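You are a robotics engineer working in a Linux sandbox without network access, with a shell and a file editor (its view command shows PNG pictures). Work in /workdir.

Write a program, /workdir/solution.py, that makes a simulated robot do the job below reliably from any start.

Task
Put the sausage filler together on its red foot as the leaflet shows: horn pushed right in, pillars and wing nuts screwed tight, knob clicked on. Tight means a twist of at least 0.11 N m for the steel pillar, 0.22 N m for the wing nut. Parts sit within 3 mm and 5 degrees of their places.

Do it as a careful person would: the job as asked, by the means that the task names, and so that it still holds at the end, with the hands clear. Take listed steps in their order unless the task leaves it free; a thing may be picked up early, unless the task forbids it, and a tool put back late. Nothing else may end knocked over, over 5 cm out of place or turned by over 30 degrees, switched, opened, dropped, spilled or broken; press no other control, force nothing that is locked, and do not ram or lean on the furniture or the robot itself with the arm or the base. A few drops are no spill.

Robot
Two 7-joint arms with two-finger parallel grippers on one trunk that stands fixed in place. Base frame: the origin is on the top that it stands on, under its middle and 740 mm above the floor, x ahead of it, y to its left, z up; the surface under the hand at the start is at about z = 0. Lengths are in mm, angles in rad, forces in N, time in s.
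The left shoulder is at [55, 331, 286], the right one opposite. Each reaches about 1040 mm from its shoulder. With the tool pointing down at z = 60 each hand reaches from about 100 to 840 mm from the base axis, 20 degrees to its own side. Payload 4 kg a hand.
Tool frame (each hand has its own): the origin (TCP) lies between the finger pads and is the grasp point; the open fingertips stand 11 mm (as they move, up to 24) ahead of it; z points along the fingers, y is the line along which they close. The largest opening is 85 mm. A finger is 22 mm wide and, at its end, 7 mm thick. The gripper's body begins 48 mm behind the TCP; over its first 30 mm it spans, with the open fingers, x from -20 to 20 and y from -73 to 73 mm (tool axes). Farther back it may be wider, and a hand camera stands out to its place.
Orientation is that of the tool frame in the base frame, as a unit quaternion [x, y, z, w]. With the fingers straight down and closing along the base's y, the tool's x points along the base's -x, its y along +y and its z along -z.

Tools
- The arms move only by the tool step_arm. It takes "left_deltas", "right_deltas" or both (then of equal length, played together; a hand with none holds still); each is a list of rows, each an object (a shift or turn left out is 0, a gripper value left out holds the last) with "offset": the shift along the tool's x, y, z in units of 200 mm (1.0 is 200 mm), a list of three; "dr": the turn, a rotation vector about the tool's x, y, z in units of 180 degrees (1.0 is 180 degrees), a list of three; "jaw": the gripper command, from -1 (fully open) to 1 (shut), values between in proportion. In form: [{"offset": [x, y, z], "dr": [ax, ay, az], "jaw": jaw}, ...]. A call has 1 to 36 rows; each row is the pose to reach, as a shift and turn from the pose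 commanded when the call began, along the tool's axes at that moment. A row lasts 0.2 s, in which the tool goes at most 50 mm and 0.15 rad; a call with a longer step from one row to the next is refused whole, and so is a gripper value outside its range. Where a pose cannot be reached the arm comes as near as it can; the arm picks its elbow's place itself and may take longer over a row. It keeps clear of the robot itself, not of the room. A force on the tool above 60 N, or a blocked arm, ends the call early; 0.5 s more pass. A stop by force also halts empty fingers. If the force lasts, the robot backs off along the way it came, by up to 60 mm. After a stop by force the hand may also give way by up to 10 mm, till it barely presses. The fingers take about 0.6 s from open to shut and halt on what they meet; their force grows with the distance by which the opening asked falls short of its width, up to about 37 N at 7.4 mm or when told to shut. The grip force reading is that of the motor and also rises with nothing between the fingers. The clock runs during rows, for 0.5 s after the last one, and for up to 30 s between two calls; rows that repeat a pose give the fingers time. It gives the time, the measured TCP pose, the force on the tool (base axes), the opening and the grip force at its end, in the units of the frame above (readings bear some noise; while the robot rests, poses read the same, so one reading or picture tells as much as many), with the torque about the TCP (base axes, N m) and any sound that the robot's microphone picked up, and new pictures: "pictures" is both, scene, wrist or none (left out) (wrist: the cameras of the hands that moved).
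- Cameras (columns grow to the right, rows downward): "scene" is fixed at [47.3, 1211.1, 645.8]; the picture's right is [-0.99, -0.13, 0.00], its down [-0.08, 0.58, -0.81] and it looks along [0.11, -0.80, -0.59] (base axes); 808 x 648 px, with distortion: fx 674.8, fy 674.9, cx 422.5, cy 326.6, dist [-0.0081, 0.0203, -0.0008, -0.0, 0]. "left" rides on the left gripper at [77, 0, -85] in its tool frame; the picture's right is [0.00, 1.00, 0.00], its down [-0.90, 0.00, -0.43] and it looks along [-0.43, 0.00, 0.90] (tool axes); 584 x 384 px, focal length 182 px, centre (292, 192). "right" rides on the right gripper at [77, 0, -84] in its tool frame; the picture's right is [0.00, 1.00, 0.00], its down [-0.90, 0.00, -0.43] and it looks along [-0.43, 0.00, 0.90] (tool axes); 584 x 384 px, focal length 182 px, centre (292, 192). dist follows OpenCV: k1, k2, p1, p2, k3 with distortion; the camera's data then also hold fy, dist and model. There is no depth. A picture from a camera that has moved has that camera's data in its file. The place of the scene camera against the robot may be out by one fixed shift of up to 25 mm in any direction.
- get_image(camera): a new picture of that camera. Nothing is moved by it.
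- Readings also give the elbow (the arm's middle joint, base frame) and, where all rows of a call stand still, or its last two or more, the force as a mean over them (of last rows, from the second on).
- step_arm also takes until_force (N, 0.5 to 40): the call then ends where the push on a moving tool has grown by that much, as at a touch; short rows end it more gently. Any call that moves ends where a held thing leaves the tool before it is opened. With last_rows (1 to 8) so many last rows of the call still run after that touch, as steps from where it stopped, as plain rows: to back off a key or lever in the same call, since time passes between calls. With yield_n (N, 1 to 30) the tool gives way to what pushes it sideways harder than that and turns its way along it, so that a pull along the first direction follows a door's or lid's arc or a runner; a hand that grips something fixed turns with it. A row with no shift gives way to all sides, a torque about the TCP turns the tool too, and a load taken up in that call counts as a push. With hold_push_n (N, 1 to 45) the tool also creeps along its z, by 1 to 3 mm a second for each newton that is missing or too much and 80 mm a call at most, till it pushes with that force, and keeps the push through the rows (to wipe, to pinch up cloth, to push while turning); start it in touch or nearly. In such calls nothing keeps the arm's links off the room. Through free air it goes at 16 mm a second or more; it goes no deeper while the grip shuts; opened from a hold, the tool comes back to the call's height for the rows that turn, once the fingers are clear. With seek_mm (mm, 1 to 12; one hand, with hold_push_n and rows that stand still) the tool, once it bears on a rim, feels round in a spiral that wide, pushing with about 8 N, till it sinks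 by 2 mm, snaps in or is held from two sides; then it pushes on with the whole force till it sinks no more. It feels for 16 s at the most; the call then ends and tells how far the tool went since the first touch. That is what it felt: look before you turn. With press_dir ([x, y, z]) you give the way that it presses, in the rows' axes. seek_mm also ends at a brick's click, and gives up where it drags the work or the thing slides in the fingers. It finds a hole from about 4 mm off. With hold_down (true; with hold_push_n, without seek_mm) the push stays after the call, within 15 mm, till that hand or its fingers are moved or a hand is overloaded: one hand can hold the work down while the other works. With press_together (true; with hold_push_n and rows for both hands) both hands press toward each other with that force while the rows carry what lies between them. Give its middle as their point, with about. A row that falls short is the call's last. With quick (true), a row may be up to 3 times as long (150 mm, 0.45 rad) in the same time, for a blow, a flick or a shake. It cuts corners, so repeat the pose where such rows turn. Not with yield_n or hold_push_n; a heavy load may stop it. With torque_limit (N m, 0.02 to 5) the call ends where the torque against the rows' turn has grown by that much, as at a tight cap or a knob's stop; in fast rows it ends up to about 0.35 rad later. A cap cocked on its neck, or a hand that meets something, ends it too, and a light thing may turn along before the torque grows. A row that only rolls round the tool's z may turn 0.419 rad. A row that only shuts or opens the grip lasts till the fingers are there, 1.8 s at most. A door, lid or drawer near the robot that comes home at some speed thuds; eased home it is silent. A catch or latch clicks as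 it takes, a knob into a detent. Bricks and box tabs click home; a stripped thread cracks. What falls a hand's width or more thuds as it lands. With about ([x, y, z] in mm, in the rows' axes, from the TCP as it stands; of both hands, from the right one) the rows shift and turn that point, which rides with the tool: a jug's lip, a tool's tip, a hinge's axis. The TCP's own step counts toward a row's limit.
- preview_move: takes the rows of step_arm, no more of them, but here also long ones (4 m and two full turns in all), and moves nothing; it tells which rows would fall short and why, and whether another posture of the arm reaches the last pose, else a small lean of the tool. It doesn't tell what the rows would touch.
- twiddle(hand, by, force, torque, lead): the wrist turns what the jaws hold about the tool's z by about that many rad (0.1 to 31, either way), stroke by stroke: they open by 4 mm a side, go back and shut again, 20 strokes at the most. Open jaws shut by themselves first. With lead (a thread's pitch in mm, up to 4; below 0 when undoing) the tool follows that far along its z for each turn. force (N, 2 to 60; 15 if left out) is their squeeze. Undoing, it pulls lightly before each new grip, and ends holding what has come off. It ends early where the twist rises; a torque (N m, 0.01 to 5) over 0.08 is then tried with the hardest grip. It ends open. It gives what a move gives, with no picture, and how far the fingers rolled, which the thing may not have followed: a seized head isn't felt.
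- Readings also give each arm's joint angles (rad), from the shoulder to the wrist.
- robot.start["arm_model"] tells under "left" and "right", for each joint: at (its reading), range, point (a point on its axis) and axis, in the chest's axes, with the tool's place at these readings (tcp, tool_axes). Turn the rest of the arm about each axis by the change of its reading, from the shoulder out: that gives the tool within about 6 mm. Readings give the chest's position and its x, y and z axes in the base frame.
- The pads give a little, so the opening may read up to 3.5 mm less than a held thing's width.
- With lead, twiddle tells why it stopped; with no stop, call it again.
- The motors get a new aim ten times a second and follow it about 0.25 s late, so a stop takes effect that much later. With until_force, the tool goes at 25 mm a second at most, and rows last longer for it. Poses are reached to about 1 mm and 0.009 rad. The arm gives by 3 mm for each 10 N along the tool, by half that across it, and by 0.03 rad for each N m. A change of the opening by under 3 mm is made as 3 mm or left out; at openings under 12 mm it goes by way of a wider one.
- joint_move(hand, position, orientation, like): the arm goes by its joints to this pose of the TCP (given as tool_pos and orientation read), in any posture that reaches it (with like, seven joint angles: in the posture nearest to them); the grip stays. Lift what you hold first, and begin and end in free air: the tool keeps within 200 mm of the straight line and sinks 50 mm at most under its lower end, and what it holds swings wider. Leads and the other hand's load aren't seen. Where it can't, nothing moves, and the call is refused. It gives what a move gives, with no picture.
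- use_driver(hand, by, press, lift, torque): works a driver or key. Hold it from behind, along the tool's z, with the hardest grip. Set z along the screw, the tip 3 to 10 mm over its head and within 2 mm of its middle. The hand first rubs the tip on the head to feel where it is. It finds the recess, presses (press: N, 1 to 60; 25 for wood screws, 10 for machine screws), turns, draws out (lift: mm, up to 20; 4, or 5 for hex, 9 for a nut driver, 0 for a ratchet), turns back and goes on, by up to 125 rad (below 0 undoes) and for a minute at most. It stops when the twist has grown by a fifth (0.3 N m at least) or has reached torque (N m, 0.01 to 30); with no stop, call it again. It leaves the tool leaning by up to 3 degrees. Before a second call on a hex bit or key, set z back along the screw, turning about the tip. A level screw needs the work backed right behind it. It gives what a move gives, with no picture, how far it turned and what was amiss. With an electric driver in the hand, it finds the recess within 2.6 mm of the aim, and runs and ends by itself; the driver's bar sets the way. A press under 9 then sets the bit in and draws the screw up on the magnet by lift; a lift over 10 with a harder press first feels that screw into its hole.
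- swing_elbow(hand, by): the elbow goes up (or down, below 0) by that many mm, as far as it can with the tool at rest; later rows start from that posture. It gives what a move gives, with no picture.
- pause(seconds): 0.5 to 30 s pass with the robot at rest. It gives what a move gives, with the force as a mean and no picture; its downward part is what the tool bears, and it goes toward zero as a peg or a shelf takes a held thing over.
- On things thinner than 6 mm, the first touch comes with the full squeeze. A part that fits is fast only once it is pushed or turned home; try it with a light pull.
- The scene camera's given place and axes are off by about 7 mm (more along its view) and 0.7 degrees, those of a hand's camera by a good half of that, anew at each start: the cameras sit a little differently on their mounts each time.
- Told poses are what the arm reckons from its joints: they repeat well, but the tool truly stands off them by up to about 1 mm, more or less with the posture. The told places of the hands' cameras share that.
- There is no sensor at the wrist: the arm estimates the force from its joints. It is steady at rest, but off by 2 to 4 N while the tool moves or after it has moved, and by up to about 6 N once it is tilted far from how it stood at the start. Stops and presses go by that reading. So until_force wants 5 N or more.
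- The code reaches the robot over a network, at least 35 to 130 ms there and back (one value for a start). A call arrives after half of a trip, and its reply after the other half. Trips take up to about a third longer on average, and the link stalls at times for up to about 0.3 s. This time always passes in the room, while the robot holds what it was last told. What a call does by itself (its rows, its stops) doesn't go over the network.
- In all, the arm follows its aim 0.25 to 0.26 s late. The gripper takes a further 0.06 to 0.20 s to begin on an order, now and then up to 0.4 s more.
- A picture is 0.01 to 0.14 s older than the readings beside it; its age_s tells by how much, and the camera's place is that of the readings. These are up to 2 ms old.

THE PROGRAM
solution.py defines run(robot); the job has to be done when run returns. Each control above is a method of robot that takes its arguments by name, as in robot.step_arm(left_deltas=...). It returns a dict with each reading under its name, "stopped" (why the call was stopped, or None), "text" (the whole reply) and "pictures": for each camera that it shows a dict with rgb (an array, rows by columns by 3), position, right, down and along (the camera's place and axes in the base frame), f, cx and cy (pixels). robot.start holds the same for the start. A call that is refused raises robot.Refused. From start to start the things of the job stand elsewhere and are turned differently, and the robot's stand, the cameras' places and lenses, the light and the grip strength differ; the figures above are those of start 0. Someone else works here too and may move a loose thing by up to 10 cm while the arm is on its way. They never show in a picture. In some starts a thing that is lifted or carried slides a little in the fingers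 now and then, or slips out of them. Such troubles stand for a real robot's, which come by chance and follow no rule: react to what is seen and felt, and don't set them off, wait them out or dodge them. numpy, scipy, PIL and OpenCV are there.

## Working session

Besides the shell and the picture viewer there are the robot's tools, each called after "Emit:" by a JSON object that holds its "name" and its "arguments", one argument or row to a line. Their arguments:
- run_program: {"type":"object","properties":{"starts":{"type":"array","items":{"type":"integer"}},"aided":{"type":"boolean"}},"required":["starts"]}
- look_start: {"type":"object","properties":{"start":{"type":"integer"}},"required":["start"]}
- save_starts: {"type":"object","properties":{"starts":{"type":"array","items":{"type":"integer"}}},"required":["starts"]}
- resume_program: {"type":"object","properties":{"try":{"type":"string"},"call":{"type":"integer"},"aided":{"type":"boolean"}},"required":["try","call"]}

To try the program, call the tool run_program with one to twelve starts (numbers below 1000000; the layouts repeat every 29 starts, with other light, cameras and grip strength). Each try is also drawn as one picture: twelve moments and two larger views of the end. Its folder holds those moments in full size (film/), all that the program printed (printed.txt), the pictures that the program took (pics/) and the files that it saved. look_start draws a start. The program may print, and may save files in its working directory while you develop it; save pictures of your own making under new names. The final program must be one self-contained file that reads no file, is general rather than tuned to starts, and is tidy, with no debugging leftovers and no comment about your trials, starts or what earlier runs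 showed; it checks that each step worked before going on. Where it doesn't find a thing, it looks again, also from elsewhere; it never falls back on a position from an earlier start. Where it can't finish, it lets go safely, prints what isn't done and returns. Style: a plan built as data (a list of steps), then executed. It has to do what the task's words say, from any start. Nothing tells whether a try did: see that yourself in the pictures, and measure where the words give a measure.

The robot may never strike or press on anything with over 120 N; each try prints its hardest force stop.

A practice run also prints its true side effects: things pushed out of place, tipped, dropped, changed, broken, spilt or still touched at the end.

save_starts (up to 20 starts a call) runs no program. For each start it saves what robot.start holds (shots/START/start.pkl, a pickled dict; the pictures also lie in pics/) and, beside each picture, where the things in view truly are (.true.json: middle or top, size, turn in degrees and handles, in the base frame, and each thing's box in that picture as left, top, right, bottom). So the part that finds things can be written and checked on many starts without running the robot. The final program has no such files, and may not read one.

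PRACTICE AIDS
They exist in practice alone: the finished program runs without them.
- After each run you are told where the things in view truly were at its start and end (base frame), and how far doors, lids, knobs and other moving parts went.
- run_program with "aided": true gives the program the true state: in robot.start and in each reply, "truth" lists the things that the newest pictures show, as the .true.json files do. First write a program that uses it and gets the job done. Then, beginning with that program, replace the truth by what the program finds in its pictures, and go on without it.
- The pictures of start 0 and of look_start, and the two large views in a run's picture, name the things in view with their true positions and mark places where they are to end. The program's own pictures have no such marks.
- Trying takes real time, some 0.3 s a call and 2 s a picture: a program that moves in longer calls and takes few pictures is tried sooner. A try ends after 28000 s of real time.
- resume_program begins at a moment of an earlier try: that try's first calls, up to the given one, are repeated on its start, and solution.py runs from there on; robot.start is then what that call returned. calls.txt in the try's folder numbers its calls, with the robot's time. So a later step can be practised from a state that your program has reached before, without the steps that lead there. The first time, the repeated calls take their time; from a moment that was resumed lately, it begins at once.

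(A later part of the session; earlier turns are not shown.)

```bash
cd /workdir && cat src/00_head.py src/10_geometry.py src/20_parts.py
```

```text
"""Put the sausage filler together on its red foot, in the order of the leaflet.

Lengths are in mm, angles in rad, forces in N; places are in the robot's base frame.
"""
from collections import Counter, namedtuple
from contextlib import suppress
from dataclasses import dataclass
from functools import cache, cached_property
from itertools import product

import cv2
import numpy as np
from scipy.spatial import ConvexHull, Delaunay, KDTree
from scipy.spatial.transform import Rotation

PI = np.pi
X, Y, Z = np.eye(3)
# ------------------------------------------------------------------ geometry

def wrap(angle, period=2 * PI):
    return (angle + period / 2) % period - period / 2


def turn(vector):
    return Rotation.from_rotvec(vector).as_matrix()


def turn_of(matrix):
    return Rotation.from_matrix(matrix).as_rotvec()


def heading(yaw):
    return np.array([np.cos(yaw), np.sin(yaw), 0.0])


def ring_of(radius, count):
    return [radius * heading(2 * PI * k / count) for k in range(count)]


def bearing(vector):
    return np.arctan2(vector[1], vector[0])


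def length(vector):
    return np.linalg.norm(vector, axis=-1)


class Pose(namedtuple("Pose", "p R")):
    """A place p and axes R (as columns)."""

    def __matmul__(self, other):
        return Pose(self.apply(other.p), self.R @ other.R)

    def apply(self, points):
        return np.asarray(points, float) @ self.R.T + self.p

    def inverse(self):
        return Pose(-self.p @ self.R, self.R.T)

    def moved(self, shift):
        return Pose(self.p + shift, self.R)

    def at_height(self, z):
        return self.moved((z - self.p[2]) * Z)

    def nudged(self, change, about=(0, 0, 0)):
        """Shifted by change[:3], and turned by change[3:] about a point of its own."""
        R = turn(change[3:]) @ self.R
        return Pose(self.apply(about) + change[:3] - R @ about, R)

    @property
    def stands(self):
        """Whether its z is more or less plumb."""
        return abs(self.R[2, 2]) > 0.8

    @property
    def yaw(self):
        return np.arctan2(-self.R[0, 1], self.R[1, 1])


def spun(pose, count):
    """The pose in so many positions round its own z."""
    return [pose @ upright(0, 0, 0, 2 * PI * k / count) for k in range(count)]


def upright(x, y, z=0.0, yaw=0.0):
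    return Pose(np.array([x, y, z], float), turn(yaw * Z))


def pointing_down(yaw, tilt=0.0):
    """Tool axes whose camera faces along yaw; a tilt swings the fingers to the camera's side."""
    return turn(yaw * Z) @ np.diag([-1.0, 1.0, -1.0]) @ turn(tilt * Y)


class Solid:
    """A convex piece between two polygons, with sample points along its edges."""

    def __init__(self, lower, upper, outlined=True, opaque=True):
        self.corners = np.vstack([lower, upper])
        self.planes = np.unique(ConvexHull(self.corners).equations.round(5), axis=0)
        self.outlined, self.opaque = outlined, opaque

    def edges(self, spacing):
        """Rows of point, direction and the normals of the two faces that meet there."""
        lower, upper = np.split(self.corners, 2)
        pairs = [(lower, np.roll(lower, 1, 0)), (upper, np.roll(upper, 1, 0)), (lower, upper)]
        for starts, ends in pairs if self.opaque else pairs[1:2]:
            for a, b in zip(starts, ends):
                touching = np.abs(self.planes @ np.append((a + b) / 2, 1)) < 0.01
                faces = self.planes[touching, :3]
                other = faces[np.argmin(faces @ faces[0])]
                normals = (faces[0], other) if self.opaque else (self.top, self.top)
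                count = max(1, round(length(b - a) / spacing))
                for t in (np.arange(count) + 0.5) / count:
                    yield np.r_[a + t * (b - a), (b - a) / length(b - a), *normals]

    @property
    def top(self):
        lower, upper = np.split(self.corners, 2)
        axis = upper.mean(0) - lower.mean(0)
        return axis / length(axis)

    def hides(self, points, eye):
        """Which of the points lie behind or inside this piece, as seen from the eye."""
        depth = points @ self.planes[:, :3].T + self.planes[:, 3] + 0.4
        slope = (eye - points) @ self.planes[:, :3].T
        share = -depth / np.where(np.abs(slope) < 1e-9, 1e-9, slope)
        enters = np.where(slope < 0, share, 0).max(1)
        leaves = np.where(slope >= 0, share, 1).min(1)
        return enters < leaves


def rod(radius, start, end, end_radius=None, sides=32, at=(0, 0), along=Z, **options):
    """A cylinder, cone or prism; along=X lays it down, and at is then (y, z)."""
    angles = 2 * PI * np.arange(sides) / sides
    ring = np.c_[np.cos(angles), np.sin(angles)]
    order = [0, 1, 2] if along is Z else [2, 0, 1]
    ends = [(radius, start), (end_radius or radius, end)]
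    return Solid(*[np.c_[r * ring + at, np.full(sides, h)][:, order] for r, h in ends], **options)


def hole(radius, height, **options):
    return rod(radius, height - 1, height, opaque=False, **options)


def box(xs, ys, zs, **options):
    outline = [(xs[0], ys[0]), (xs[1], ys[0]), (xs[1], ys[1]), (xs[0], ys[1])]
    return Solid(*[np.array([(x, y, z) for x, y in outline], float) for z in zs], **options)


class Shape:
    """A thing made of convex pieces; of a smooth one only the contour shows."""

    def __init__(self, *solids, spacing=2.5, smooth=False):
        self.solids, self.spacing, self.smooth = solids, spacing, smooth

    @cached_property
    def edges(self):
        return np.array([row for solid in self.solids if solid.outlined
                         for row in solid.edges(self.spacing)])

    @cached_property
    def corners(self):
        return np.vstack([solid.corners for solid in self.solids])

    @cached_property
    def middle(self):
        return (self.corners.min(0) + self.corners.max(0)) / 2

    def holds(self, point, margin):
        return any((solid.planes @ np.append(point, 1)).max() < margin for solid in self.solids)

    def hides(self, points, eye):
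        return np.any([solid.hides(points, eye) for solid in self.solids if solid.opaque], axis=0)

    def outline(self, eye):
        """Points and directions of the edges that show from the eye, in the shape's own axes."""
        points, directions, first, second = np.split(self.edges, 4, axis=1)
        facing = [((eye - points) * normal).sum(1) > 0 for normal in (first, second)]
        cosine = (first * second).sum(1)
        sharp = (cosine < 0.8) | (cosine > 0.9999)
        shows = (facing[0] ^ facing[1]) | (sharp & facing[0])
        beyond = self.smooth * (points[shows] - eye)
        shows[shows] = ~self.hides(points[shows] + beyond, eye)
        return points[shows], directions[shows]


def paint(image, pixels, value):
    """Fill the convex hull of the pixels."""
    cv2.fillConvexPoly(image, cv2.convexHull(pixels.round().astype(np.int32)), np.atleast_1d(value).astype(float).tolist())


def grow(image, radius):
    size = 2 * round(radius) + 1
    return cv2.dilate(image, cv2.getStructuringElement(cv2.MORPH_ELLIPSE, (size, size)))
# ------------------------------------------------------------------ the kit

STUD_SPAN = 62.0
SOCKET_FACE, SOCKET_HEIGHT = -62.0, 34.0
BOSS_TOP, STUD_TOP, SHOULDER, SPIGOT_TOP = 30.0, 37.5, 55.0, 75.0
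BLOCK_TOP, PIN_SPAN = 16.0, 30.0


def wing(side):
    outline = [(7.3, 1.8), (18.8, 8.4), (18.8, 20.5), (12.5, 20.5), (7.3, 10)]
    return Solid(*[np.array([(side * x, y, z) for x, z in outline]) for y in (-1.8, 1.8)])


FOOT = Shape(
    box((-46, 46), (-87.7, 87.7), (0, 9.5)),
    rod(34, 9.5, SHOULDER, outlined=False),
    rod(25.9, SHOULDER, SPIGOT_TOP - 2),
    hole(9, SPIGOT_TOP),
    rod(15, SOCKET_FACE, -30, at=(0, SOCKET_HEIGHT), along=X),
    *[rod(12, 9.5, BOSS_TOP, at=(0, y), outlined=False) for y in (-STUD_SPAN, STUD_SPAN)],
    *[rod(3.8, BOSS_TOP, STUD_TOP, at=(0, y), sides=16) for y in (-STUD_SPAN, STUD_SPAN)],
    *[rod(6, 9.5, 14, at=(x, y), sides=6) for x in (-33, 33) for y in (-75, 75)])
HORN = Shape(rod(5.7, -51, 1.5, 8.2, at=(0, 12.5), along=X),
             rod(14.6, 1.5, 27, sides=6, at=(0, 12.5), along=X),
             rod(9.1, 27, 51, at=(0, 12.5), along=X))
PILLAR = Shape(rod(9.7, 0, 10), rod(7.6, 10, 93), rod(9.9, 93, 123.3, sides=6),
               rod(3.8, 123.3, 144.4, sides=16))
BLOCK = Shape(box((-60, 60), (-30, 30), (0, BLOCK_TOP)))
RING = Shape(rod(30, 0, 8), hole(26.3, 8))
BARREL = Shape(rod(29, 0, 90), hole(26, 90))
PISTON = Shape(rod(25.6, 0, 14), rod(6, 14, 132, sides=16))
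CROSSBAR = Shape(box((-78, 78), (-14, 14), (0, 14)), hole(6.6, 14),
                 *[hole(4.5, 14, at=(x, 0), sides=16) for x in (-STUD_SPAN, STUD_SPAN)])
NUT = Shape(rod(9.1, 0, 10), hole(4.2, 10, sides=16), wing(1), wing(-1), spacing=1.5)
BUFFER = Shape(rod(13, 0, 14), hole(7.4, 14))
KNOB = Shape(rod(13.8, 0, 20.5), rod(21, 20.5, 30), rod(21, 30, 33, 16), smooth=True)

ROUND = 24

# A way to lie: the turn from upright, the height at which the outline shows best, what it stands on.
Rest = namedtuple("Rest", "tilt level floor", defaults=[0.0])


class Pinch(namedtuple("Pinch", "point bite width lean squeeze yaw", defaults=[-1.0, 0.0, 0.0])):
    """A way to grip: the point between the pads, how far the fingertips pass it, the width there, the
    most that the tool may lean when it fits the part (below 0: the grip is only for righting the part),
    the opening asked for, and the turn from closing along y."""

@dataclass(frozen=True, eq=False)
class Kind:
    """A kind of thing. Its tint is how it stands out from the table: lighter, redder, yellower."""

    name: str
    shape: Shape
    tint: tuple
    symmetry: int
    rests: tuple
    pinches: tuple = ()

    def resting(self, rest):
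        """Its pose when it lies that way with its middle over the origin."""
        R = turn(rest.tilt)
        lowest = (self.shape.corners @ R[2]).min()
        return Pose(np.r_[-(R @ self.shape.middle)[:2], rest.floor - lowest], R)

    def settled(self, pose):
        """The pose out of the table, and rolled so that its y is level where that makes no difference."""
        if self.symmetry > 2 and not pose.stands:
            pose = pose @ upright(0, 0, 0, np.arctan2(-pose.R[2, 1], -pose.R[2, 0]))
        return pose.moved(max(0, -pose.apply(self.shape.corners)[:, 2].min()) * Z)

    def is_round(self, pose):
        return self.symmetry == ROUND and pose.stands

    def alike(self, pose):
        """The poses that cannot be told from this one and leave the same side down."""
        return spun(pose, self.symmetry if pose.stands else 1)


RED, ORANGE, BRASS, WOOD = (0, 0.94, -0.29), (0.2, 0.3, 0.35), (0.1, -0.12, 0.48), (0.3, -0.14, 0)
WHITE, STEEL, DARK = (0.65, -0.5, -0.6), (0.3, -0.4, -0.5), (-0.6, -0.15, -0.3)
UP, OVER = 0 * Y, PI / 2 * Y

KINDS = {kind.name: kind for kind in [
    Kind("foot", FOOT, RED, 1, (Rest(UP, 16),)),
    Kind("block", BLOCK, WOOD, 2, (Rest(UP, 16),)),
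    Kind("horn", HORN, WHITE, 1, (Rest(UP, 12),), (Pinch((13, 0, 12.5), 10, 28.9, 1), Pinch((-22, 0, 12.5), 6, 15))),
    Kind("pillar", PILLAR, STEEL, 6, (Rest(UP, 120), Rest(UP, 136, BLOCK_TOP), Rest(OVER, 10)),
         (Pinch((0, 0, 108), 24, 17.5, 0), Pinch((0, 0, 76), 6, 15.2), Pinch((0, 0, 34), 6, 15.2))),
    Kind("ring", RING, ORANGE, ROUND, (Rest(UP, 6),), (Pinch((0, 28.2, 4), 0.5, 5.3, 0.2),)),
    Kind("barrel", BARREL, STEEL, ROUND, (Rest(UP, 88), Rest(OVER, 30)),
         (Pinch((0, 0, 72), 8, 57.3, 1), Pinch((0, 0, 30), 8, 57.3))),
    Kind("piston", PISTON, WHITE, ROUND, (Rest(UP, 12), Rest(1.735 * Y, 20)),
         (Pinch((0, 0, 116), 20, 12, 1), Pinch((0, 0, 50), 10, 12))),
    Kind("crossbar", CROSSBAR, RED, 2, (Rest(UP, 12),), (Pinch((0, 0, 7), 5, 28.1, 1), Pinch((40, 0, 7), 5, 28.1))),
    Kind("nut", NUT, BRASS, 2, (Rest(UP, 12), Rest(PI / 2 * X, 10), Rest(PI * X, 16)),
         (Pinch((0, 0, 15), 4, 3.9, 0), Pinch((0, 0, 6), 4, 18.2), Pinch((0, 0, 14), 6, 37.6, yaw=PI / 2),
          Pinch((0, 0, 9), 4, 37.6, yaw=PI / 2))),
    Kind("buffer", BUFFER, DARK, ROUND, (Rest(UP, 12), Rest(OVER, 13)),
         (Pinch((0, 0, 7), 5, 23.5, 0.6, squeeze=21),)),
    Kind("knob", KNOB, WOOD, ROUND, (Rest(UP, 28), Rest(PI * Y, 14), Rest(1.17 * Y, 20)),
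         (Pinch((0, 0, 24.5), 7.5, 42.1, 0.6),))]}


@dataclass(eq=False)
class Part:
    """A thing on the table, where it was last seen."""

    kind: Kind
    pose: Pose = None
    lost: bool = True
    fitted: bool = False

    @property
    def middle(self):
        return self.pose.apply(self.kind.shape.middle)

    @property
    def thing(self):
        return self.kind.shape, self.pose

    def holds(self, point):
        return self.kind.shape.holds(self.pose.inverse().apply(point), 6)

    def distance(self, point):
        return length((self.middle - point)[:2])
```

```bash
cd /workdir && cat src/25_hand.py src/30_vision.py src/35_search.py
```

```text
# ------------------------------------------------------------------ the hand

def fingertip(opening):
    """How far the fingertips stand ahead of the TCP."""
    return np.sqrt(57 ** 2 - (opening / 2 - 6.3) ** 2) - 33


def hand_boxes(opening):
    """The hand as boxes (x range, y range, z range) in the tool's axes."""
    half, tip = opening / 2, fingertip(opening)
    finger = [((-11, 11), (half, half + 8), (tip - 16, tip)),
              ((-11, 11), (half, half + 11), (tip - 38, tip - 16)),
              ((-15, 15), (half - 2, half + 26), (tip - 60, tip - 40)),
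              ((-19, 19), (0, 62 + half / 4), (-104, -62)),
              ((-19, 19), (half / 2, half + 31), (-62, tip - 58))]
    mirrored = [(xs, (-ys[1], -ys[0]), zs) for xs, ys, zs in finger]
    return finger + mirrored + [((-20, 20), (-30, 30), (-62, -48)),
                                ((-53, -30), (-15, 15), (-121, -85)),
                                ((-40, 40), (-40, 40), (-260, -100)),
                                ((60, 100), (-15, 15), (-125, -83)),
                                ((30, 82), (-47, 47), (-172, -143)),
                                ((-60, 60), (-60, 60), (-360, -260))]


@cache
def hand_points(opening):
    """Points all over those faces of the hand that can come to lie underneath."""
    points = []
    for ranges in hand_boxes(opening):
        xs, ys, zs = [np.linspace(low, high, int((high - low) / 8) + 2) for low, high in ranges]
        points += [*product(xs, ys, zs[-1:]), *product(xs[[0, -1]], ys, zs)]
    return np.array(points)


def touches_hand(points, opening):
    """Whether any of these points, in the tool's axes, comes within 3 mm of the hand behind its pads."""
    return any(np.all((points > low - 3) & (points < high + 3), axis=1).any()
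               for low, high in np.transpose(hand_boxes(opening), (0, 2, 1)) if high[0] > 11)
# ------------------------------------------------------------------ pictures

LENS_SPREAD = np.array([3, 3, 3, 0.006, 0.006, 0.006])
ON_TABLE = np.array([20, 20, 0, 0, 0, 0.5])
ASKEW = np.array([20, 20, 5, 0.1, 0.1, 0.5])

Fit = namedtuple("Fit", "pose support")


class Lens:
    """Where a hand's camera sits: its told mount, and the error of that mount."""

    def __init__(self):
        self.error = np.zeros(6)
        self.sightings = []
        self.mount = self.offset = None

    def note(self, tool, camera):
        """Learn the mount, and the steady offset between told camera places and told tool places."""
        self.sightings.append((tool, camera))
        terms = np.vstack([np.c_[tool.R, np.eye(3)] for tool, _ in self.sightings] + [0.2 * np.eye(6)[3:]])
        gaps = np.concatenate([camera.p - tool.p for tool, camera in self.sightings] + [np.zeros(3)])
        place, self.offset = np.split(np.linalg.lstsq(terms, gaps, rcond=None)[0], 2)
        axes = Rotation.from_matrix([tool.R.T @ camera.R for tool, camera in self.sightings])
        self.mount = Pose(place, axes.mean().as_matrix())


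class View:
    """One picture of a hand's camera."""

    def __init__(self, picture, lens, tool, opening):
        axes = np.c_[picture["right"], picture["down"], picture["along"]]
        self.told = Pose(np.array(picture["position"], float), Rotation.from_matrix(axes).as_matrix())
        self.focal = picture["f"]
        self.centre = np.array([picture["cx"], picture["cy"]]) - 0.5
        self.image = cv2.GaussianBlur(picture["rgb"].astype(np.float32), (0, 0), 0.6)
        self.lens, self.opening = lens, opening
        lens.note(tool, self.told)

    @property
    def tool(self):
        return self.told.moved(-self.lens.offset) @ self.lens.mount.inverse()

    def camera(self, change=0):
        error = self.lens.error + change
        return self.told.moved(-self.lens.offset) @ Pose(error[:3], turn(error[3:]))

    def project(self, points, change=0):
        local = self.camera(change).inverse().apply(points)
        return self.centre + self.focal * local[..., :2] / np.maximum(local[..., 2:], 1)

    def sample(self, image, pixels, how=cv2.INTER_LINEAR):
        """The image's values at rows or grids of pixels; 0 outside it."""
        grid = np.atleast_3d(pixels.T).T.astype(np.float32)
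        values = cv2.remap(image, grid, None, how)
        return values if pixels.ndim == 3 else values[0]

    @cached_property
    def fingers(self):
        return Shape(*[box(*np.add(ranges, (-1.2, 1.2))) for ranges in hand_boxes(self.opening)[:11]])

    @cached_property
    def clear(self):
        """1 where the picture shows the room, 0 on the hand and along the border."""
        mask = np.pad(np.ones(np.subtract(self.image.shape[:2], 2), np.float32), 1)
        for solid in self.fingers.solids:
            paint(mask, self.project(self.tool.apply(np.maximum(solid.corners, (-99, -99, -92)))), 0)
        return mask

    @cached_property
    def tints(self):
        """Lightness, redness and yellowness as logarithms, so that the light only adds to them."""
        return np.log(self.image + 8) @ np.float32([[1 / 6, 1 / 6, 1 / 6], [1, -1, 0], [0, 1, -1]]).T

    def from_level(self, z):
        """The homography from the level plane at this height into the picture."""
        camera = self.camera()
        return np.c_[self.focal * X, self.focal * Y, [*self.centre, 1]] @ camera.R.T @ np.c_[X, Y, z * Z - camera.p]

    def shows(self, points):
        """Which points lie in the picture, and not behind the fingers."""
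        pixels = self.project(points)
        inside = np.all((pixels > 3) & (pixels < np.array(self.image.shape[1::-1]) - 4), axis=1)
        to_tool = self.tool.inverse()
        return inside & ~self.fingers.hides(to_tool.apply(points), to_tool.apply(self.camera().p))

    def outline(self, shape, pose, screens=()):
        """The shape's edge points that show here, with their pixels and normals in the picture."""
        eye = self.camera().p
        points, directions = shape.outline(pose.inverse().apply(eye))
        shown = self.shows(pose.apply(points))
        for screen, where in screens:
            shown &= ~screen.hides((where.inverse() @ pose).apply(points), where.inverse().apply(eye))
        points, directions = points[shown], directions[shown]
        pixels = self.project(pose.apply(points))
        along = self.project(pose.apply(points + 0.1 * directions)) - pixels
        return points, pixels, along[:, ::-1] * (1, -1) / (length(along)[:, None] + 1e-9)

    def edges_near(self, pixels, normals, reach):
        """For each pixel, how far along its normal the best edge lies, and how clear it is (0 to 1)."""
        if not len(pixels):
            return np.zeros(0), np.zeros(0)
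        steps = np.arange(-reach - 1, reach + 1.01, 0.5)
        profile = self.sample(self.image, pixels[:, None] + steps[:, None] * normals[:, None], cv2.INTER_CUBIC)
        slope = length(profile[:, 2:] - profile[:, :-2])
        before, here, after, steps = slope[:, :-2], slope[:, 1:-1], slope[:, 2:], steps[2:-2]
        merit = here * (here >= before) * (here >= after) * np.exp(-0.5 * (steps / reach) ** 2)
        best = np.arange(len(pixels)), merit.argmax(1)
        bend = np.minimum(before[best] - 2 * here[best] + after[best], -1e-6)
        offsets = steps[best[1]] + np.clip(0.25 * (before[best] - after[best]) / bend, -0.5, 0.5)
        contrast = (merit[best] > 0) * here[best] / (profile.mean((1, 2)) + 20)
        return offsets, contrast ** 2 / (contrast ** 2 + 0.15 ** 2)


def support(shape, pose, views, screens=()):
    """The share of the shape's outline that lies on edges in the pictures."""
    found = [view.edges_near(*view.outline(shape, pose, screens)[1:], 2) for view in views]
    offsets, clearness = np.hstack(found)
    return (clearness * np.exp(-0.5 * (offsets / 0.7) ** 2)).sum() / (len(offsets) + 10)


def fit(shape, pose, views, spread, reaches=(6, 4, 2.5, 1.5, 1.5), axes=np.eye(3), about=(0, 0, 0),
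        screens=(), lens=None):
    """Lay the shape's outline on the edges in the pictures.

    spread tells how far the pose may be off, along and about the given axes. With a lens, that
    camera's place on the hand is corrected too. Screens are (shape, pose) of things in the way.
    """
    spread = np.r_[spread, LENS_SPREAD * (lens is not None)]
    free = np.flatnonzero(spread)
    drift = np.r_[np.zeros(6), lens.error if lens else np.zeros(6)]

    def changed(change):
        return pose.nudged(np.r_[axes @ change[:3], axes @ change[3:6]], np.asarray(about, float))

    def misses(change):
        where = changed(change)
        return np.concatenate([((view.project(where.apply(points), change[6:]) - aims) * normals).sum(1)
                               for view, points, aims, normals, _ in matches])

    for reach in reaches:
        matches = []
        for view in views:
            points, pixels, normals = view.outline(shape, pose, screens)
            offsets, clearness = view.edges_near(pixels, normals, reach)
            matches.append((view, points, pixels + offsets[:, None] * normals, normals, clearness))
        clearness = np.concatenate([match[-1] for match in matches])
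        miss = misses(np.zeros(12))
        slopes = np.array([(misses(1e-3 * spread * unit) - miss) / 1e-3 for unit in np.eye(12)[free]]).T
        step = np.zeros(len(free))
        for scale in reach * np.array([1, 0.5, 0.3, 0.3]):
            weighted = slopes.T * clearness / (1 + ((miss + slopes @ step) / scale) ** 2)
            step = -np.linalg.solve(weighted @ slopes + np.eye(len(free)),
                                    weighted @ miss + drift[free] / spread[free])
        change = np.zeros(12)
        change[free] = step * spread[free]
        pose, drift = changed(change), drift + change
        if lens:
            lens.error = drift[6:]
    return Fit(pose, support(shape, pose, views, screens))
# ------------------------------------------------------------------ finding things

PIXEL, RIM = 2.0, 80.0
TALLEST = 290.0
SHADE = np.array([-0.75, 0.3, 0.1])

Sighting = namedtuple("Sighting", "rating part")


def lay_on_table(kind, pose, views, reaches, screens=(), spread=ON_TABLE):
    """Fit a thing that lies on the table, in the pictures that were taken nearest to it."""
    nearest = sorted(views, key=lambda view: length(view.camera().apply(100 * Z) - pose.p))[:5]
    spread = spread * (1, 1, 1, 1, 1, not kind.is_round(pose))
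    return fit(kind.shape, pose, nearest, spread, reaches, about=kind.shape.middle, screens=screens)


def sketch(kind, pose):
    """The thing's tints as seen from straight above, with shade round it and in its deep holes."""
    half = int(length(pose.apply(kind.shape.corners)[:, :2]).max() / PIXEL) + 11
    image = np.zeros((4 * (2 * half + 1), 4 * (2 * half + 1), 3), np.float32)
    pieces = [(solid, 4 * (pose.apply(solid.corners)[:, :2] / PIXEL + half) + 1.5) for solid in kind.shape.solids]
    for _, pixels in pieces:
        paint(image, pixels, 0.7 * SHADE)
    image = cv2.GaussianBlur(image, (0, 0), 12)
    for solid, pixels in pieces:
        deep = np.ptp(solid.corners[:, 0]) < 3 * solid.corners[:, 2].max()
        paint(image, pixels, kind.tint if solid.opaque else deep * np.maximum(kind.tint + SHADE, -0.6))
    image = cv2.resize(image, None, fx=0.25, fy=0.25, interpolation=cv2.INTER_AREA)
    return np.dstack([cv2.GaussianBlur(image[..., 0], (0, 0), 0.7), cv2.GaussianBlur(image[..., 1:], (0, 0), 1.5)])


class Overview:
    """The table within a reach (along x and y) of a point as seen from above, merged from several pictures."""

    def __init__(self, views, centre, reach):
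        self.views = views
        self.xs, self.ys = np.meshgrid(*[c + np.arange(-r - RIM, r + RIM, PIXEL) for c, r in zip(centre, reach)])
        self.picture = cache(self.picture)

    def picture(self, level):
        """The tints, sharp at this height."""
        xs, ys = self.xs, self.ys
        to_table = np.c_[PIXEL * X, PIXEL * Y, [xs[0, 0], ys[0, 0], 1]]
        total, weights = 0, 1e-6
        for view in self.views:
            x, y, z = view.camera().p
            tints, clear = [cv2.warpPerspective(image, view.from_level(level) @ to_table, xs.shape[::-1],
                                                flags=cv2.INTER_LINEAR | cv2.WARP_INVERSE_MAP)
                            for image in (view.tints, view.clear)]
            steepness = 1 / (1 + np.float32(((xs - x) ** 2 + (ys - y) ** 2) / (z - level) ** 2))
            weight = (clear * steepness ** 6)[..., None]
            total, weights = total + weight * tints, weights + weight
        return total / weights

    def likeness(self, stencil, level):
        """For each pixel, how well the tints round it agree with the stencil."""
        picture = self.picture(level)
        window = grow(np.float32(length(stencil) > 0.3 * length(stencil).max()), 7)
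        window /= window.sum()
        stencil = stencil - np.tensordot(window, stencil)
        strength = np.sqrt((window * length(stencil) ** 2).sum())
        variance = cv2.filter2D((picture ** 2).sum(2), -1, window) - (cv2.filter2D(picture, -1, window) ** 2).sum(2)
        agreement = sum(cv2.filter2D(picture[..., k], -1, window * stencil[..., k] / strength) for k in range(3))
        return agreement / np.sqrt(np.maximum(variance, 0) + (0.4 * strength) ** 2)

    def sightings(self, kind, rests, count=10):
        """The places where the colours speak most for such a thing."""
        rim = round(RIM / PIXEL)
        within = np.pad(np.ones(np.subtract(self.xs.shape, 2 * rim), bool), rim)
        for rest in rests:
            lying = kind.resting(rest)
            period = 2 * PI / len(kind.alike(lying))
            step = period if kind.is_round(lying) else min(0.3, 9 / length(lying.apply(kind.shape.corners)[:, :2]).max())
            poses = [upright(0, 0, 0, yaw) @ lying for yaw in np.arange(0, period, step)]
            scores = np.array([self.likeness(sketch(kind, pose), rest.level) for pose in poses])
            best = scores.max(0)
            peaks = zip(*np.nonzero((best == grow(best, 3)) & (best > 0.1) & within))
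            for peak in sorted(peaks, key=lambda peak: -best[peak])[:count]:
                pose = poses[scores[:, *peak].argmax()].moved([self.xs[peak], self.ys[peak], 0])
                yield Sighting(best[peak], Part(kind, pose))


def relief(view, neighbours):
    """Points of the room that this picture and its neighbours agree on."""
    def detail(of):
        fine = (of.tints - cv2.GaussianBlur(of.tints, (0, 0), 2.5)) * np.float32([2, 0.7, 0.7])
        return fine * (1 - grow(1 - of.clear, 4))[..., None]

    def mean(image):
        return cv2.blur(cv2.transform(image, np.ones((1, 3), np.float32)), (7, 7))[::2, ::2]

    left, width, height = 60, 464, 288
    from_crop = np.c_[X, Y, [left, 0, 1]]
    own, others = detail(view)[:height, left:left + width], [detail(other) for other in neighbours]
    eye, energy = view.camera().p, mean(own ** 2) + 0.002
    parallax = view.focal * max(length(other.camera().p - eye) for other in neighbours)
    levels = eye[2] - parallax / np.arange(parallax / (eye[2] + 25), parallax / max(eye[2] - TALLEST, 110))
    scores = []
    for z in levels:
        to_level = np.linalg.inv(view.from_level(z)) @ from_crop
        warped = [cv2.warpPerspective(image, other.from_level(z) @ to_level, (width, height),
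                                      flags=cv2.INTER_LINEAR | cv2.WARP_INVERSE_MAP)
                  for image, other in zip(others, neighbours)]
        scores.append(np.min([2 * mean(own * image) / (energy + mean(image ** 2)) for image in warped], axis=0))
    scores, numbers = np.array(scores), np.arange(len(levels))
    best, level = scores.max(0), scores.argmax(0)
    rival = np.where(np.abs(numbers[:, None, None] - level) > 3, scores, 0).max(0)
    rows, columns = np.nonzero((best > 0.7) & (rival < best - 0.2) & (level > 0) & (level < numbers[-1]))
    below, at, above = [scores[level[rows, columns] + k, rows, columns] for k in (-1, 0, 1)]
    z = np.interp(level[rows, columns] + 0.5 * (below - above) / (below - 2 * at + above - 1e-9), numbers, levels)
    rays = np.c_[(2 * np.c_[columns + left / 2, rows] - view.centre) / view.focal, np.ones(len(z))] @ view.camera().R.T
    return eye + rays * ((z - eye[2]) / rays[:, 2])[:, None]
```

```bash
cd /workdir && cat src/40_arm.py src/50_room.py src/55_bench.py
```

```text
# ------------------------------------------------------------------ the arms

ROW_SHIFT, ROW_TURN, ROWS_PER_CALL = 45.0, 0.135, 36
LONGEST_LEG = 1.2
WIDEST = 85.0
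UPPER_ARM, FOREARM, WRIST_BEHIND = 421.0, 314.5, 310.0
JOINTS_LOW = np.array([-2.2, -2.0, -1, 0.3, -2.5, 0.2, -2.9])
JOINTS_HIGH = np.array([1.55, 2.0, 1, 2.46, 2.5, 1.97, 2.9])
HALF_TURN = np.array([-0.55, 0, 0, 0, 0, 0, 2.8])  # how the left arm's joints share a clockwise half turn of the tool
HIGH, OPEN_TABLE = 320.0, 230.0


class Trouble(Exception):
    """A move or a check that did not work out."""


def line(start, end, shift=ROW_SHIFT, angle=ROW_TURN, about=(0, 0, 0)):
    """Poses along the straight way from start to end."""
    change = np.r_[end.apply(about) - start.apply(about), turn_of(end.R @ start.R.T)]
    count = int(1 + max(length(change[:3]) / shift, length(change[3:]) / angle))
    return [start.nudged(change * (k + 1) / count, np.asarray(about, float)) for k in range(count)]


class Rig:
    """The robot with its newest readings."""

    def __init__(self, robot):
        self.robot, self.readings, self.snaps = robot, robot.start, 0
        self.arms = [Arm(self, side) for side in ("left", "right")]

    def call(self, control, **arguments):
        try:
            reply = getattr(self.robot, control)(**arguments)
        except self.robot.Refused as refusal:
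            raise Trouble(f"{control} was refused: {refusal}") from refusal
        if "left_tool_pos" in reply:
            self.readings = reply
        self.snaps += "snap" in reply["text"].partition("heard:")[2]
        if "left the tool" in reply["text"]:
            raise Trouble("the part slipped out of the fingers")
        return reply


class Arm:
    def __init__(self, rig, side):
        self.rig, self.side, self.lens = rig, side, Lens()
        self.shoulder = np.r_[rig.readings["arm_model"][side]["point"][0][:2], 0] + rig.readings["chest position"]
        self.outward = np.sign(self.shoulder[1])

    def reading(self, name):
        return np.array(self.rig.readings[f"{self.side}_{name}"], float)

    @property
    def pose(self):
        return Pose(self.reading("tool_pos"), Rotation.from_quat(self.reading("orientation")).as_matrix())

    @property
    def opening(self):
        return float(self.reading("width"))

    @property
    def sag(self):
        """Height to spare for the dip that the tool makes while the elbow comes back on top."""
        return 30 * abs(self.reading("joint angles")[2])

    def joints(self, pose):
        """The joint angles at this pose with the elbow on top; the right arm's mirror the left arm's."""
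        wrist = pose.p - WRIST_BEHIND * pose.R[:, 2] - self.shoulder
        elbow = np.arccos(np.clip((wrist @ wrist - UPPER_ARM ** 2 - FOREARM ** 2) / (2 * UPPER_ARM * FOREARM), -1, 1))
        lean = np.arctan2(length(wrist[:2]), wrist[2]) - bearing(UPPER_ARM * X + FOREARM * heading(elbow))
        rest = (turn(bearing(wrist) * Z) @ turn((lean + elbow) * Y)).T @ pose.R
        left = [-bearing(wrist), lean, 0, elbow, bearing(rest[:, 2]), np.arccos(min(rest[2, 2], 1)), -bearing(rest[2])]
        return left * self.outward ** np.arange(1, 8)

    def pose_at(self, joints):
        """The tool's pose at these joint angles, with the elbow on top."""
        swing, lean, _, elbow, twist, bend, roll = joints * self.outward ** np.arange(1, 8)
        upper, lower = [turn(-swing * Z) @ turn(angle * Y) for angle in (lean, lean + elbow)]
        R = lower @ turn(twist * Z) @ turn(bend * Y) @ turn((roll + PI) * Z)
        return Pose(self.shoulder + (UPPER_ARM * upper + FOREARM * lower + WRIST_BEHIND * R)[:, 2], R)

    def way(self, start, end, count=30):
        """The poses through which the tool passes when the joints go evenly from start to end."""
        first, last = self.joints(start), self.joints(end)
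        first[6] = self.reading("joint angles")[6]
        return [self.pose_at(joints) for joints in np.linspace(first, last, count)]

    def slack(self, pose, screwing=False):
        """How far the joints stay from their limits between this pose and high above it."""
        joints = [self.joints(pose), self.joints(pose.at_height(HIGH))]
        joints.append(joints[0] + screwing * self.outward * HALF_TURN)
        return min((joints - JOINTS_LOW).min(), (JOINTS_HIGH - joints).min())

    def perch(self, point, roll=0.0):
        """A high and easy pose from which the hand looks down on the point."""
        way = np.maximum(point, (OPEN_TABLE, -np.inf, 0)) - self.shoulder
        azimuth = self.outward * np.clip(self.outward * bearing(way), -1.1, 1.4)
        place = self.shoulder + np.clip(length(way[:2]), 270, 570) * heading(azimuth)
        return Pose(place, pointing_down(azimuth + PI + roll)).at_height(HIGH)

    def rows(self, poses, opening=None):
        jaw = {} if opening is None else {"jaw": float(np.clip(1 - 2 * opening / WIDEST, -1, 1))}
        steps = [self.pose.inverse() @ pose for pose in poses]
        return {f"{self.side}_deltas": [
            {"offset": (step.p / 200).tolist(), "dr": (turn_of(step.R) / PI).tolist(), **jaw} for step in steps]}

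    def play(self, poses, opening=None, **options):
        """Follow the poses; tells whether something ended the move early."""
        for first in range(0, len(poses), ROWS_PER_CALL):
            if self.rig.call("step_arm", **self.rows(poses[first:first + ROWS_PER_CALL], opening), **options)["stopped"]:
                return True
        return False

    def move(self, goal, opening=None):
        """Go straight to the goal; a hand that starts under load needs a second go."""
        for _ in range(2):
            if self.play(line(self.pose, goal), opening):
                break
            if length(self.pose.p - goal.p) < 6:
                return
        raise Trouble(f"the {self.side} hand was held up at {self.pose.p.round()}")

    def feel(self, goal, force, pace=2.0):
        """Go slowly towards the goal, and tell whether a touch came first."""
        return self.play(line(self.pose, goal, pace), until_force=force)

    def swing(self, goal):
        """Go by the joints, which also brings the elbow back on top; in legs that stay near a straight line."""
        legs = 1 + int(abs(self.joints(goal)[0] - self.joints(self.pose)[0]) / LONGEST_LEG)
        for pose in self.way(self.pose, goal, legs + 1)[1:]:
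            reply = self.rig.call("joint_move", hand=self.side, position=pose.p.tolist(), like=self.joints(pose).tolist(),
                                  orientation=Rotation.from_matrix(pose.R).as_quat().tolist())
            if reply["stopped"]:
                raise Trouble(f"the {self.side} arm was held up: {reply['stopped']}")

    def spin(self, angle, **options):
        """Roll the tool, anticlockwise from above."""
        count = int(1 + abs(angle) / ROW_TURN)
        return self.play([self.pose @ upright(0, 0, 0, -angle * (k + 1) / count) for k in range(count)], **options)

    def grip(self, opening):
        self.play([self.pose], opening)

    def look(self):
        picture = self.rig.call("get_image", camera=self.side)["pictures"][self.side]
        return View(picture, self.lens, self.pose, self.opening)
# ------------------------------------------------------------------ the room

CELL = 2.0
MAP_CORNER, MAP_SIZE = np.array([-300.0, -1300.0]), (650, 1300)
BARE = -100.0


class Room:
    """How high things stand over the table, cell by cell."""

    def __init__(self, heights=None):
        self.heights = np.full(MAP_SIZE, BARE, np.float32) if heights is None else heights
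        self.grown = cache(lambda margin: grow(self.heights, margin / CELL))

    @staticmethod
    def cells(points):
        return tuple(np.clip(((points[..., :2] - MAP_CORNER) / CELL + 0.5).astype(int), 0, np.subtract(MAP_SIZE, 1)).T)

    def with_points(self, clouds):
        """With those points that stand clearly above the table and that another cloud bears out."""
        clouds, heights = [cloud[cloud[:, 2] > 14] for cloud in clouds], self.heights.copy()
        everything = KDTree(np.vstack(clouds))
        for cloud in clouds:
            near_all, near_own = [tree.query_ball_point(cloud, 8, return_length=True) for tree in (everything, KDTree(cloud))]
            sure = cloud[(near_all >= 8) & (near_all - near_own >= 3)]
            np.maximum.at(heights, self.cells(sure), sure[:, 2])
        return Room(grow(heights, 1))

    def with_things(self, things):
        pieces = [pose.apply(solid.corners) for shape, pose in things for solid in shape.solids]
        layer = Room().heights
        for corners in sorted(pieces, key=lambda corners: corners[:, 2].max()):
            paint(layer, (corners[:, 1::-1] - MAP_CORNER[::-1]) / CELL, corners[:, 2].max())
        return Room(np.maximum(self.heights, layer))

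    def without(self, things, margin):
        """Without what was seen of these things."""
        theirs = Room().with_things(things).grown(margin)
        return Room(np.where(self.heights < theirs + 40, np.float32(BARE), self.heights))

    def overlap(self, points, margin):
        """How far the points would have to rise to pass over all that stands within the margin."""
        return (self.grown(margin)[self.cells(points)] - points[:, 2]).max()
SEEN, CLEARLY_SEEN = 0.22, 0.55
LIKELY_FROM_AFAR, LIKELY_CLOSE_UP = 0.1, 0.18
MAST = Shape(rod(50, 0, 110), box((-120, 74), (-30, 30), (0, 110)), rod(24, 110, 400))
ARM_BASE = Shape(rod(50, 0, 400))


class Bench:
    """What is known of the table: the kit's things, and the room that everything else takes up."""

    def __init__(self, names, chest, shoulders):
        self.parts = [Part(KINDS[name]) for name in ("foot", "block", *names)]
        self.foot, self.block = self.parts[:2]
        self.posts = [(MAST, upright(*chest[:2]))] + [(ARM_BASE, upright(*place[:2])) for place in shoulders]
        self.others = Room()
        self.kit_area = None

    def known(self, *but):
        return [part for part in self.parts if not part.lost and part not in but]

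    def loose(self, *but):
        return [part for part in self.known(*but) if part.kind.pinches and not part.fitted]

    def screens(self, part):
        """The things that may hide some of this part."""
        things = [other.thing for other in self.known(part)] + self.posts
        return [(shape, pose) for shape, pose in things if part.distance(pose.apply(shape.middle)) < 180]

    def room(self, *but, extra=()):
        return self.others.with_things([part.thing for part in self.known(*but)] + list(extra))

    def chart(self, sweeps):
        """Take note of all that is no part of the kit, and of the area over which the kit is spread."""
        clouds = [relief(view, (before, after)) for sweep in sweeps
                  for before, view, after in zip(sweep, sweep[1:], sweep[2:])]
        self.others = Room().with_points(clouds).without([part.thing for part in self.known()], 20).without(self.posts, 45)
        self.kit_area = Delaunay(np.vstack([part.pose.apply(part.kind.shape.corners)[:, :2] for part in self.known()]))

    def confirm(self, part, views):
        """Bring the part's place up to date; it counts as lost if the pictures do not show it there."""
        def from_guess(shift):
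            return lay_on_table(part.kind, part.pose.moved(shift), views, (2.5, 2, 1.5, 1.5), self.screens(part))

        seen = from_guess(0)
        if seen.support < CLEARLY_SEEN:
            seen = max([seen, *map(from_guess, ring_of(3.5, 6) + ring_of(7, 10))], key=lambda found: found.support)
        part.lost = seen.support < SEEN
        part.pose = part.pose if part.lost else seen.pose

    def examine(self, sighting, views, fallen):
        """Rate a sighting by its edges too. A fallen part may rest askew on the kit's other things."""
        likeness, part = sighting
        kind, screens = part.kind, self.screens(part)
        if self.others.overlap(part.middle[None], 0) > 30:
            return Sighting(0, part)
        laid = lay_on_table(kind, part.pose, views, (3, 2, 1.5), screens)
        if fallen and likeness > 0.25:
            props = Room().with_things(screens)
            propped = props.overlap(laid.pose.apply(kind.shape.edges[:, :3]), 2) > 2
            guesses = [part.pose.moved(part.pose.R[:, 2] * along + lift * Z)
                       for along in ((0,) if part.pose.stands else (-16, -8, 0, 8, 16)) for lift in (0, 10)[:1 + propped]]
            fits = [lay_on_table(kind, guess, views, (4, 3, 2, 1.5), screens, ASKEW if propped else ON_TABLE) for guess in guesses]
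            laid = max([laid._replace(support=laid.support + 0.03), *fits], key=lambda found: found.support)
        return Sighting(likeness * laid.support, Part(kind, kind.settled(laid.pose)))

    def search(self, overview, parts, fallen=False, likely=LIKELY_FROM_AFAR):
        """Give each lost part the best sighting of its kind that no other thing accounts for."""
        kinds = {part.kind: None for part in parts if part.lost}
        sightings = [self.examine(sighting, overview.views, fallen) for kind in kinds for sighting in
                     overview.sightings(kind, [rest for rest in kind.rests if fallen or not rest.tilt.any()])]
        for rating, found in sorted(sightings, key=lambda sighting: -sighting.rating):
            seeker = next((part for part in parts if part.lost and part.kind is found.kind), None)
            if seeker and rating > likely and not any(
                    other.holds(found.middle) or found.holds(other.middle) for other in self.known()):
                seeker.pose, seeker.lost = found.pose, False

    def free_spots(self, room, shape, poses, count=6):
        """These poses of the shape, moved to the roomiest places amid the kit that lie well apart from each other."""
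        space = CELL * cv2.distanceTransform(np.uint8(room.heights == BARE), cv2.DIST_L2, 5)
        places = np.array([*product(range(200, 500, 10), self.foot.pose.p[1] + np.arange(-400, 400, 10), [0])])
        places = places[self.kit_area.find_simplex(places[:, :2]) >= 0]
        gaps = np.array([space[Room.cells(places[:, None] + pose.apply(shape.edges[::4, :3]))].min(0) for pose in poses])
        spots = []
        for k in np.argsort(-gaps.max(0)):
            if len(spots) < count and all(length(places[k] - places[spot]) > 90 for spot in spots):
                spots.append(k)
        return [pose.moved(places[k]) for k in spots for pose, gap in zip(poses, gaps[:, k]) if gap > 12]
```

```bash
cd /workdir && cat src/60_moves.py src/90_plan.py
```

```text
# ------------------------------------------------------------------ choosing moves

STEEPEST = 1.06
CROWDING = {20: 0.0, 12: 0.3, 6: 1.0, 2: 3.0}
EXTRA_MOVE = 4.0
PLAYS = (12, 6)  # how much wider than the part the fingers open

TILTS = np.radians([*range(-180, 180, 15), -22.5, -7.5, 7.5, 22.5])
SHIFTS = np.array([*product(np.arange(-8, 9.0), [0], np.arange(0, -20, -0.25))])

Grip = namedtuple("Grip", "pinch tilt tool opening lever flaw")
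Move = namedtuple("Move", "part arm grip start end fits")


def is_feasible(tool):
    return -tool.R[2, 2] > np.cos(STEEPEST) and abs(tool.R[2, 1]) < 0.1


@cache
def grips(kind, play):
    """The tool's poses on such a part, in the part's axes, shifted where the fingers would meet the table."""
    found = []
    for pinch, flip, tilt in product(kind.pinches, (0, PI), TILTS):
        axes, opening = pointing_down(pinch.yaw + flip, tilt), round(pinch.width + play)
        tool = Pose(pinch.point + (pinch.bite - fingertip(pinch.width)) * axes[:, 2], axes)
        tips = np.outer((-11, 11), X) + fingertip(pinch.width) * Z
        depths = np.minimum(pinch.bite + SHIFTS[:, 2], 11 - np.abs(SHIFTS[:, 0]))
        flaws = np.maximum(min(pinch.bite, 4) - depths, 0) + np.abs(SHIFTS) @ (0.03, 0, 0.01)
        lying = [pose for pose in (kind.resting(rest) @ tool for rest in kind.rests) if is_feasible(pose)]
        clear = [pose.apply(tips)[:, 2].min() + SHIFTS @ pose.R[2] > 1.99 for pose in lying]
        for k in {np.argmin(flaws + 99 * ~(first & second)) for first, second in product(clear, clear)}:
            shifted = tool @ upright(*SHIFTS[k])
            if flaws[k] < 4.5 and not touches_hand(shifted.inverse().apply(kind.shape.edges[:, :3]), opening):
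                found.append(Grip(pinch, abs(tilt), shifted, opening, kind.shape.middle - pinch.point, flaws[k]))
    return found


def reach_points(grip):
    """The hand on its way to a grip: still open, and as far down as the closing fingers will come."""
    return hand_points(grip.opening) + (fingertip(grip.pinch.width) - fingertip(grip.opening)) * Z


class Planner:
    """Weighs arms and grips for taking a part to its seat, if need be by way of a free spot."""

    def __init__(self, bench, arms, assembly):
        self.bench, self.arms, self.assembly = bench, arms, assembly
        self.setbacks, self.play = Counter(), PLAYS[0]

    def effort(self, arm, grip, pose, room, step=None):
        """What it costs to have the hand on the part at this pose, which is on the table or at a step's seat."""
        tool, threaded = pose @ grip.tool, step and step.threaded
        if not is_feasible(tool) or step and grip.tilt > grip.pinch.lean:
            return np.inf
        slack = arm.slack(tool, bool(threaded))
        if slack < 0:
            return np.inf
        points = tool.apply(reach_points(grip))
        if step:
            out = self.bench.foot.pose.R @ step.out
            slack = min(slack, arm.slack(tool.moved(step.entry * out)))
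            points = np.vstack([points + step.drop * out, points + step.entry * out])
        if slack < 0 or points[:, 2].min() < 1:
            return np.inf
        crowding = next((cost for margin, cost in CROWDING.items() if room.overlap(points, margin) < 0), np.inf)
        unbalanced = length((pose.R @ grip.lever)[:2]) / 40
        leaning = (12 if step else 4) * np.arccos(min(-tool.R[2, 2], 1)) ** 2
        return crowding + unbalanced + leaning + grip.flaw / 2 + 6 * max(0, 0.25 - slack)

    def options(self, kind, poses, room, step=None):
        """For each arm and grip, the least effort over the poses, and which pose has it."""
        efforts = np.array([[self.effort(arm, grip, pose, room, step) for pose in poses]
                            for arm, grip in product(self.arms, grips(kind, self.play))])
        return efforts.min(1), [poses[k] for k in efforts.argmin(1)]

    def set_downs(self, part, rests):
        """Poses on free spots, out of the way of the filler to come."""
        room = self.bench.room(extra=self.assembly + self.bench.posts)
        for lying in [part.kind.resting(rest) for rest in rests if not rest.floor]:
            yaws = np.radians(range(0, 360 // len(part.kind.alike(lying)), 30))
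            yield from self.bench.free_spots(room, part.kind.shape, [upright(0, 0, 0, yaw) @ lying for yaw in yaws])

    def spot_for(self, arm, cargo):
        """Where to put down a part that is in the fingers."""
        room = self.bench.room(cargo.part, extra=self.bench.posts)
        grip = cargo.grip._replace(tool=cargo.held.inverse())
        poses = [pose for spot in self.set_downs(cargo.part, cargo.part.kind.rests) for pose in cargo.part.kind.alike(spot)]
        efforts = [self.effort(arm, grip, pose, room) + length(pose.p - arm.pose.p) / 200 - 3 * pose.R[2, 2] for pose in poses]
        if min(efforts, default=np.inf) == np.inf:
            poses = cargo.part.kind.alike(cargo.part.pose)
            efforts = [self.effort(arm, grip, pose, room) for pose in poses]
        if min(efforts) == np.inf:
            raise Trouble(f"there is no room to put the {cargo.part.kind.name} down")
        return poses[np.argmin(efforts)]

    def first_move(self, part, step, ignored=()):
        """The effort and the first move of the best way to the step's seat, or without a step to a free spot."""
        kind, room = part.kind, self.bench.room(part, *ignored, extra=self.bench.posts)
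        choices = list(product(self.arms, grips(kind, self.play)))
        taking, starts = self.options(kind, kind.alike(part.pose), room)
        taking = taking + [self.setbacks[part, arm, id(grip)] for arm, grip in choices]
        if step:
            seats = spun(self.bench.foot.pose @ step.seat, ROUND if step.threaded else kind.symmetry)
            last, ends = self.options(kind, seats, room, step)
            entering = self.bench.foot.pose @ step.seat.moved(step.entry * step.out)
            if room.overlap(entering.apply(kind.shape.edges[:, :3]), 4) > -2:
                last = last + np.inf
        else:
            last, ends = np.array([0 if grip.tilt == 0 <= grip.pinch.lean else np.inf for _, grip in choices]), None
        stops = [(last, ends, 0.0)] if step else []
        if not step or (taking + last).min() > EXTRA_MOVE:
            rests = kind.rests[:1] if part.pose.R[2, 2] > 0.8 else kind.rests
            spots = [self.options(kind, kind.alike(pose), room) for pose in self.set_downs(part, rests)]
            onward = [EXTRA_MOVE + (efforts + last).min() for efforts, _ in spots]
            stops += [(efforts, poses, min(direct, *[EXTRA_MOVE + (efforts + other).min() + rest
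                                                     for (other, _), rest in zip(spots, onward)]))
                      for (efforts, poses), direct in zip(spots, onward)]
        ways = [((taking + efforts).min() + rest, (taking + efforts).argmin(), poses) for efforts, poses, rest in stops]
        effort, k, poses = min(ways, key=lambda way: way[0], default=(np.inf, 0, starts))
        return effort, Move(part, *choices[k], starts[k], poses[k], poses is ends)

    def clearing_move(self, part, step):
        """The effort and the move that take the nearest loose part that is in this one's way to a free spot."""
        ends = [part.middle] + ([self.bench.foot.pose.apply(step.seat.p + step.entry * step.out)] if step else [])
        near = sorted(self.bench.loose(part), key=lambda other: min(map(other.distance, ends)))[:6]
        for count, other in enumerate(near, 1):
            if self.first_move(part, step, near[:count])[0] < np.inf:
                return self.first_move(other, None)
        return np.inf, None

    def unblocked_move(self, parts, step):
        """The best first move of one of these parts, or else one that clears its way."""
        for self.play, choose in product(PLAYS, (self.first_move, self.clearing_move)):
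            effort, move = min((choose(part, step) for part in parts), key=lambda way: way[0])
            if effort < np.inf:
                return move
        raise Trouble(f"there is no room to move the {parts[0].kind.name}")

    def next_move(self, step):
        """What to move next for this step; parts that it would shut in are shifted first."""
        candidates = [part for part in self.bench.loose() if part.kind.name == step.kind]
        seated = (candidates[0].kind.shape, self.bench.foot.pose @ step.seat)
        before = self.bench.room(*self.bench.loose(), extra=self.bench.posts)
        after = before.with_things([seated])
        for part in self.bench.loose(*candidates[:len(candidates) == 1]):
            if part.distance(seated[1].p) < 200:
                now, later = [self.options(part.kind, part.kind.alike(part.pose), room)[0].min() for room in (before, after)]
                covered = Room().with_things([seated]).overlap(part.pose.apply(part.kind.shape.edges[:, :3]), 6) > 0
                if covered or later > now + 2:
                    return self.unblocked_move([part], None)
        return self.unblocked_move(candidates, step)
# ------------------------------------------------------------------ the plan

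Step = namedtuple("Step", [
    "kind", "seat",  # the kind of part, and its seat on the foot
    "entry",  # how far out it is lined up
    "proud",  # how far out it may stop when it has gone in
    "secure",  # what makes it fast
    "threaded",
    "drop",  # how far out the hand has to let go
    "force",  # the push that feels it in
    "out"], defaults=[None, False, 0, 6, Z])

PLAN = [
    Step("horn", upright(-89, 0, 21.5), 34, 3, force=8, out=-X),
    Step("pillar", upright(0, -STUD_SPAN, BOSS_TOP), 15, 6, Job.tighten_pillar, threaded=True),
    Step("pillar", upright(0, STUD_SPAN, BOSS_TOP), 15, 6, Job.tighten_pillar, threaded=True),
    Step("ring", upright(0, 0, SHOULDER), 27, 19.5, Job.press_ring, drop=17),
    Step("barrel", upright(0, 0, 63), 20, 6, force=9),
    Step("piston", upright(0, 0, SPIGOT_TOP), 86, 15),
    Step("crossbar", upright(0, 0, 154, PI / 2), 60, 8),
    Step("nut", upright(0, -STUD_SPAN, 168), 14, 12, Job.tighten_nut, threaded=True),
    Step("nut", upright(0, STUD_SPAN, 168), 14, 12, Job.tighten_nut, threaded=True),
    Step("buffer", upright(0, 0, 168), 46, 10),
    Step("knob", upright(0, 0, 193), 21, 6, Job.press_knob),
]


def run(robot):
    job, left = Job(robot, PLAN), list(PLAN)
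    try:
        job.get_bearings()
        while left:
            job.do(left[0])
            print(f"{left.pop(0).kind}: done")
    except Trouble as trouble:
        print(f"Stopped, as {trouble}. Not done: {', '.join(step.kind for step in left)}.")
    job.withdraw()
    for doubt in job.doubts:
        print(f"Perhaps not done: {doubt}.")
```

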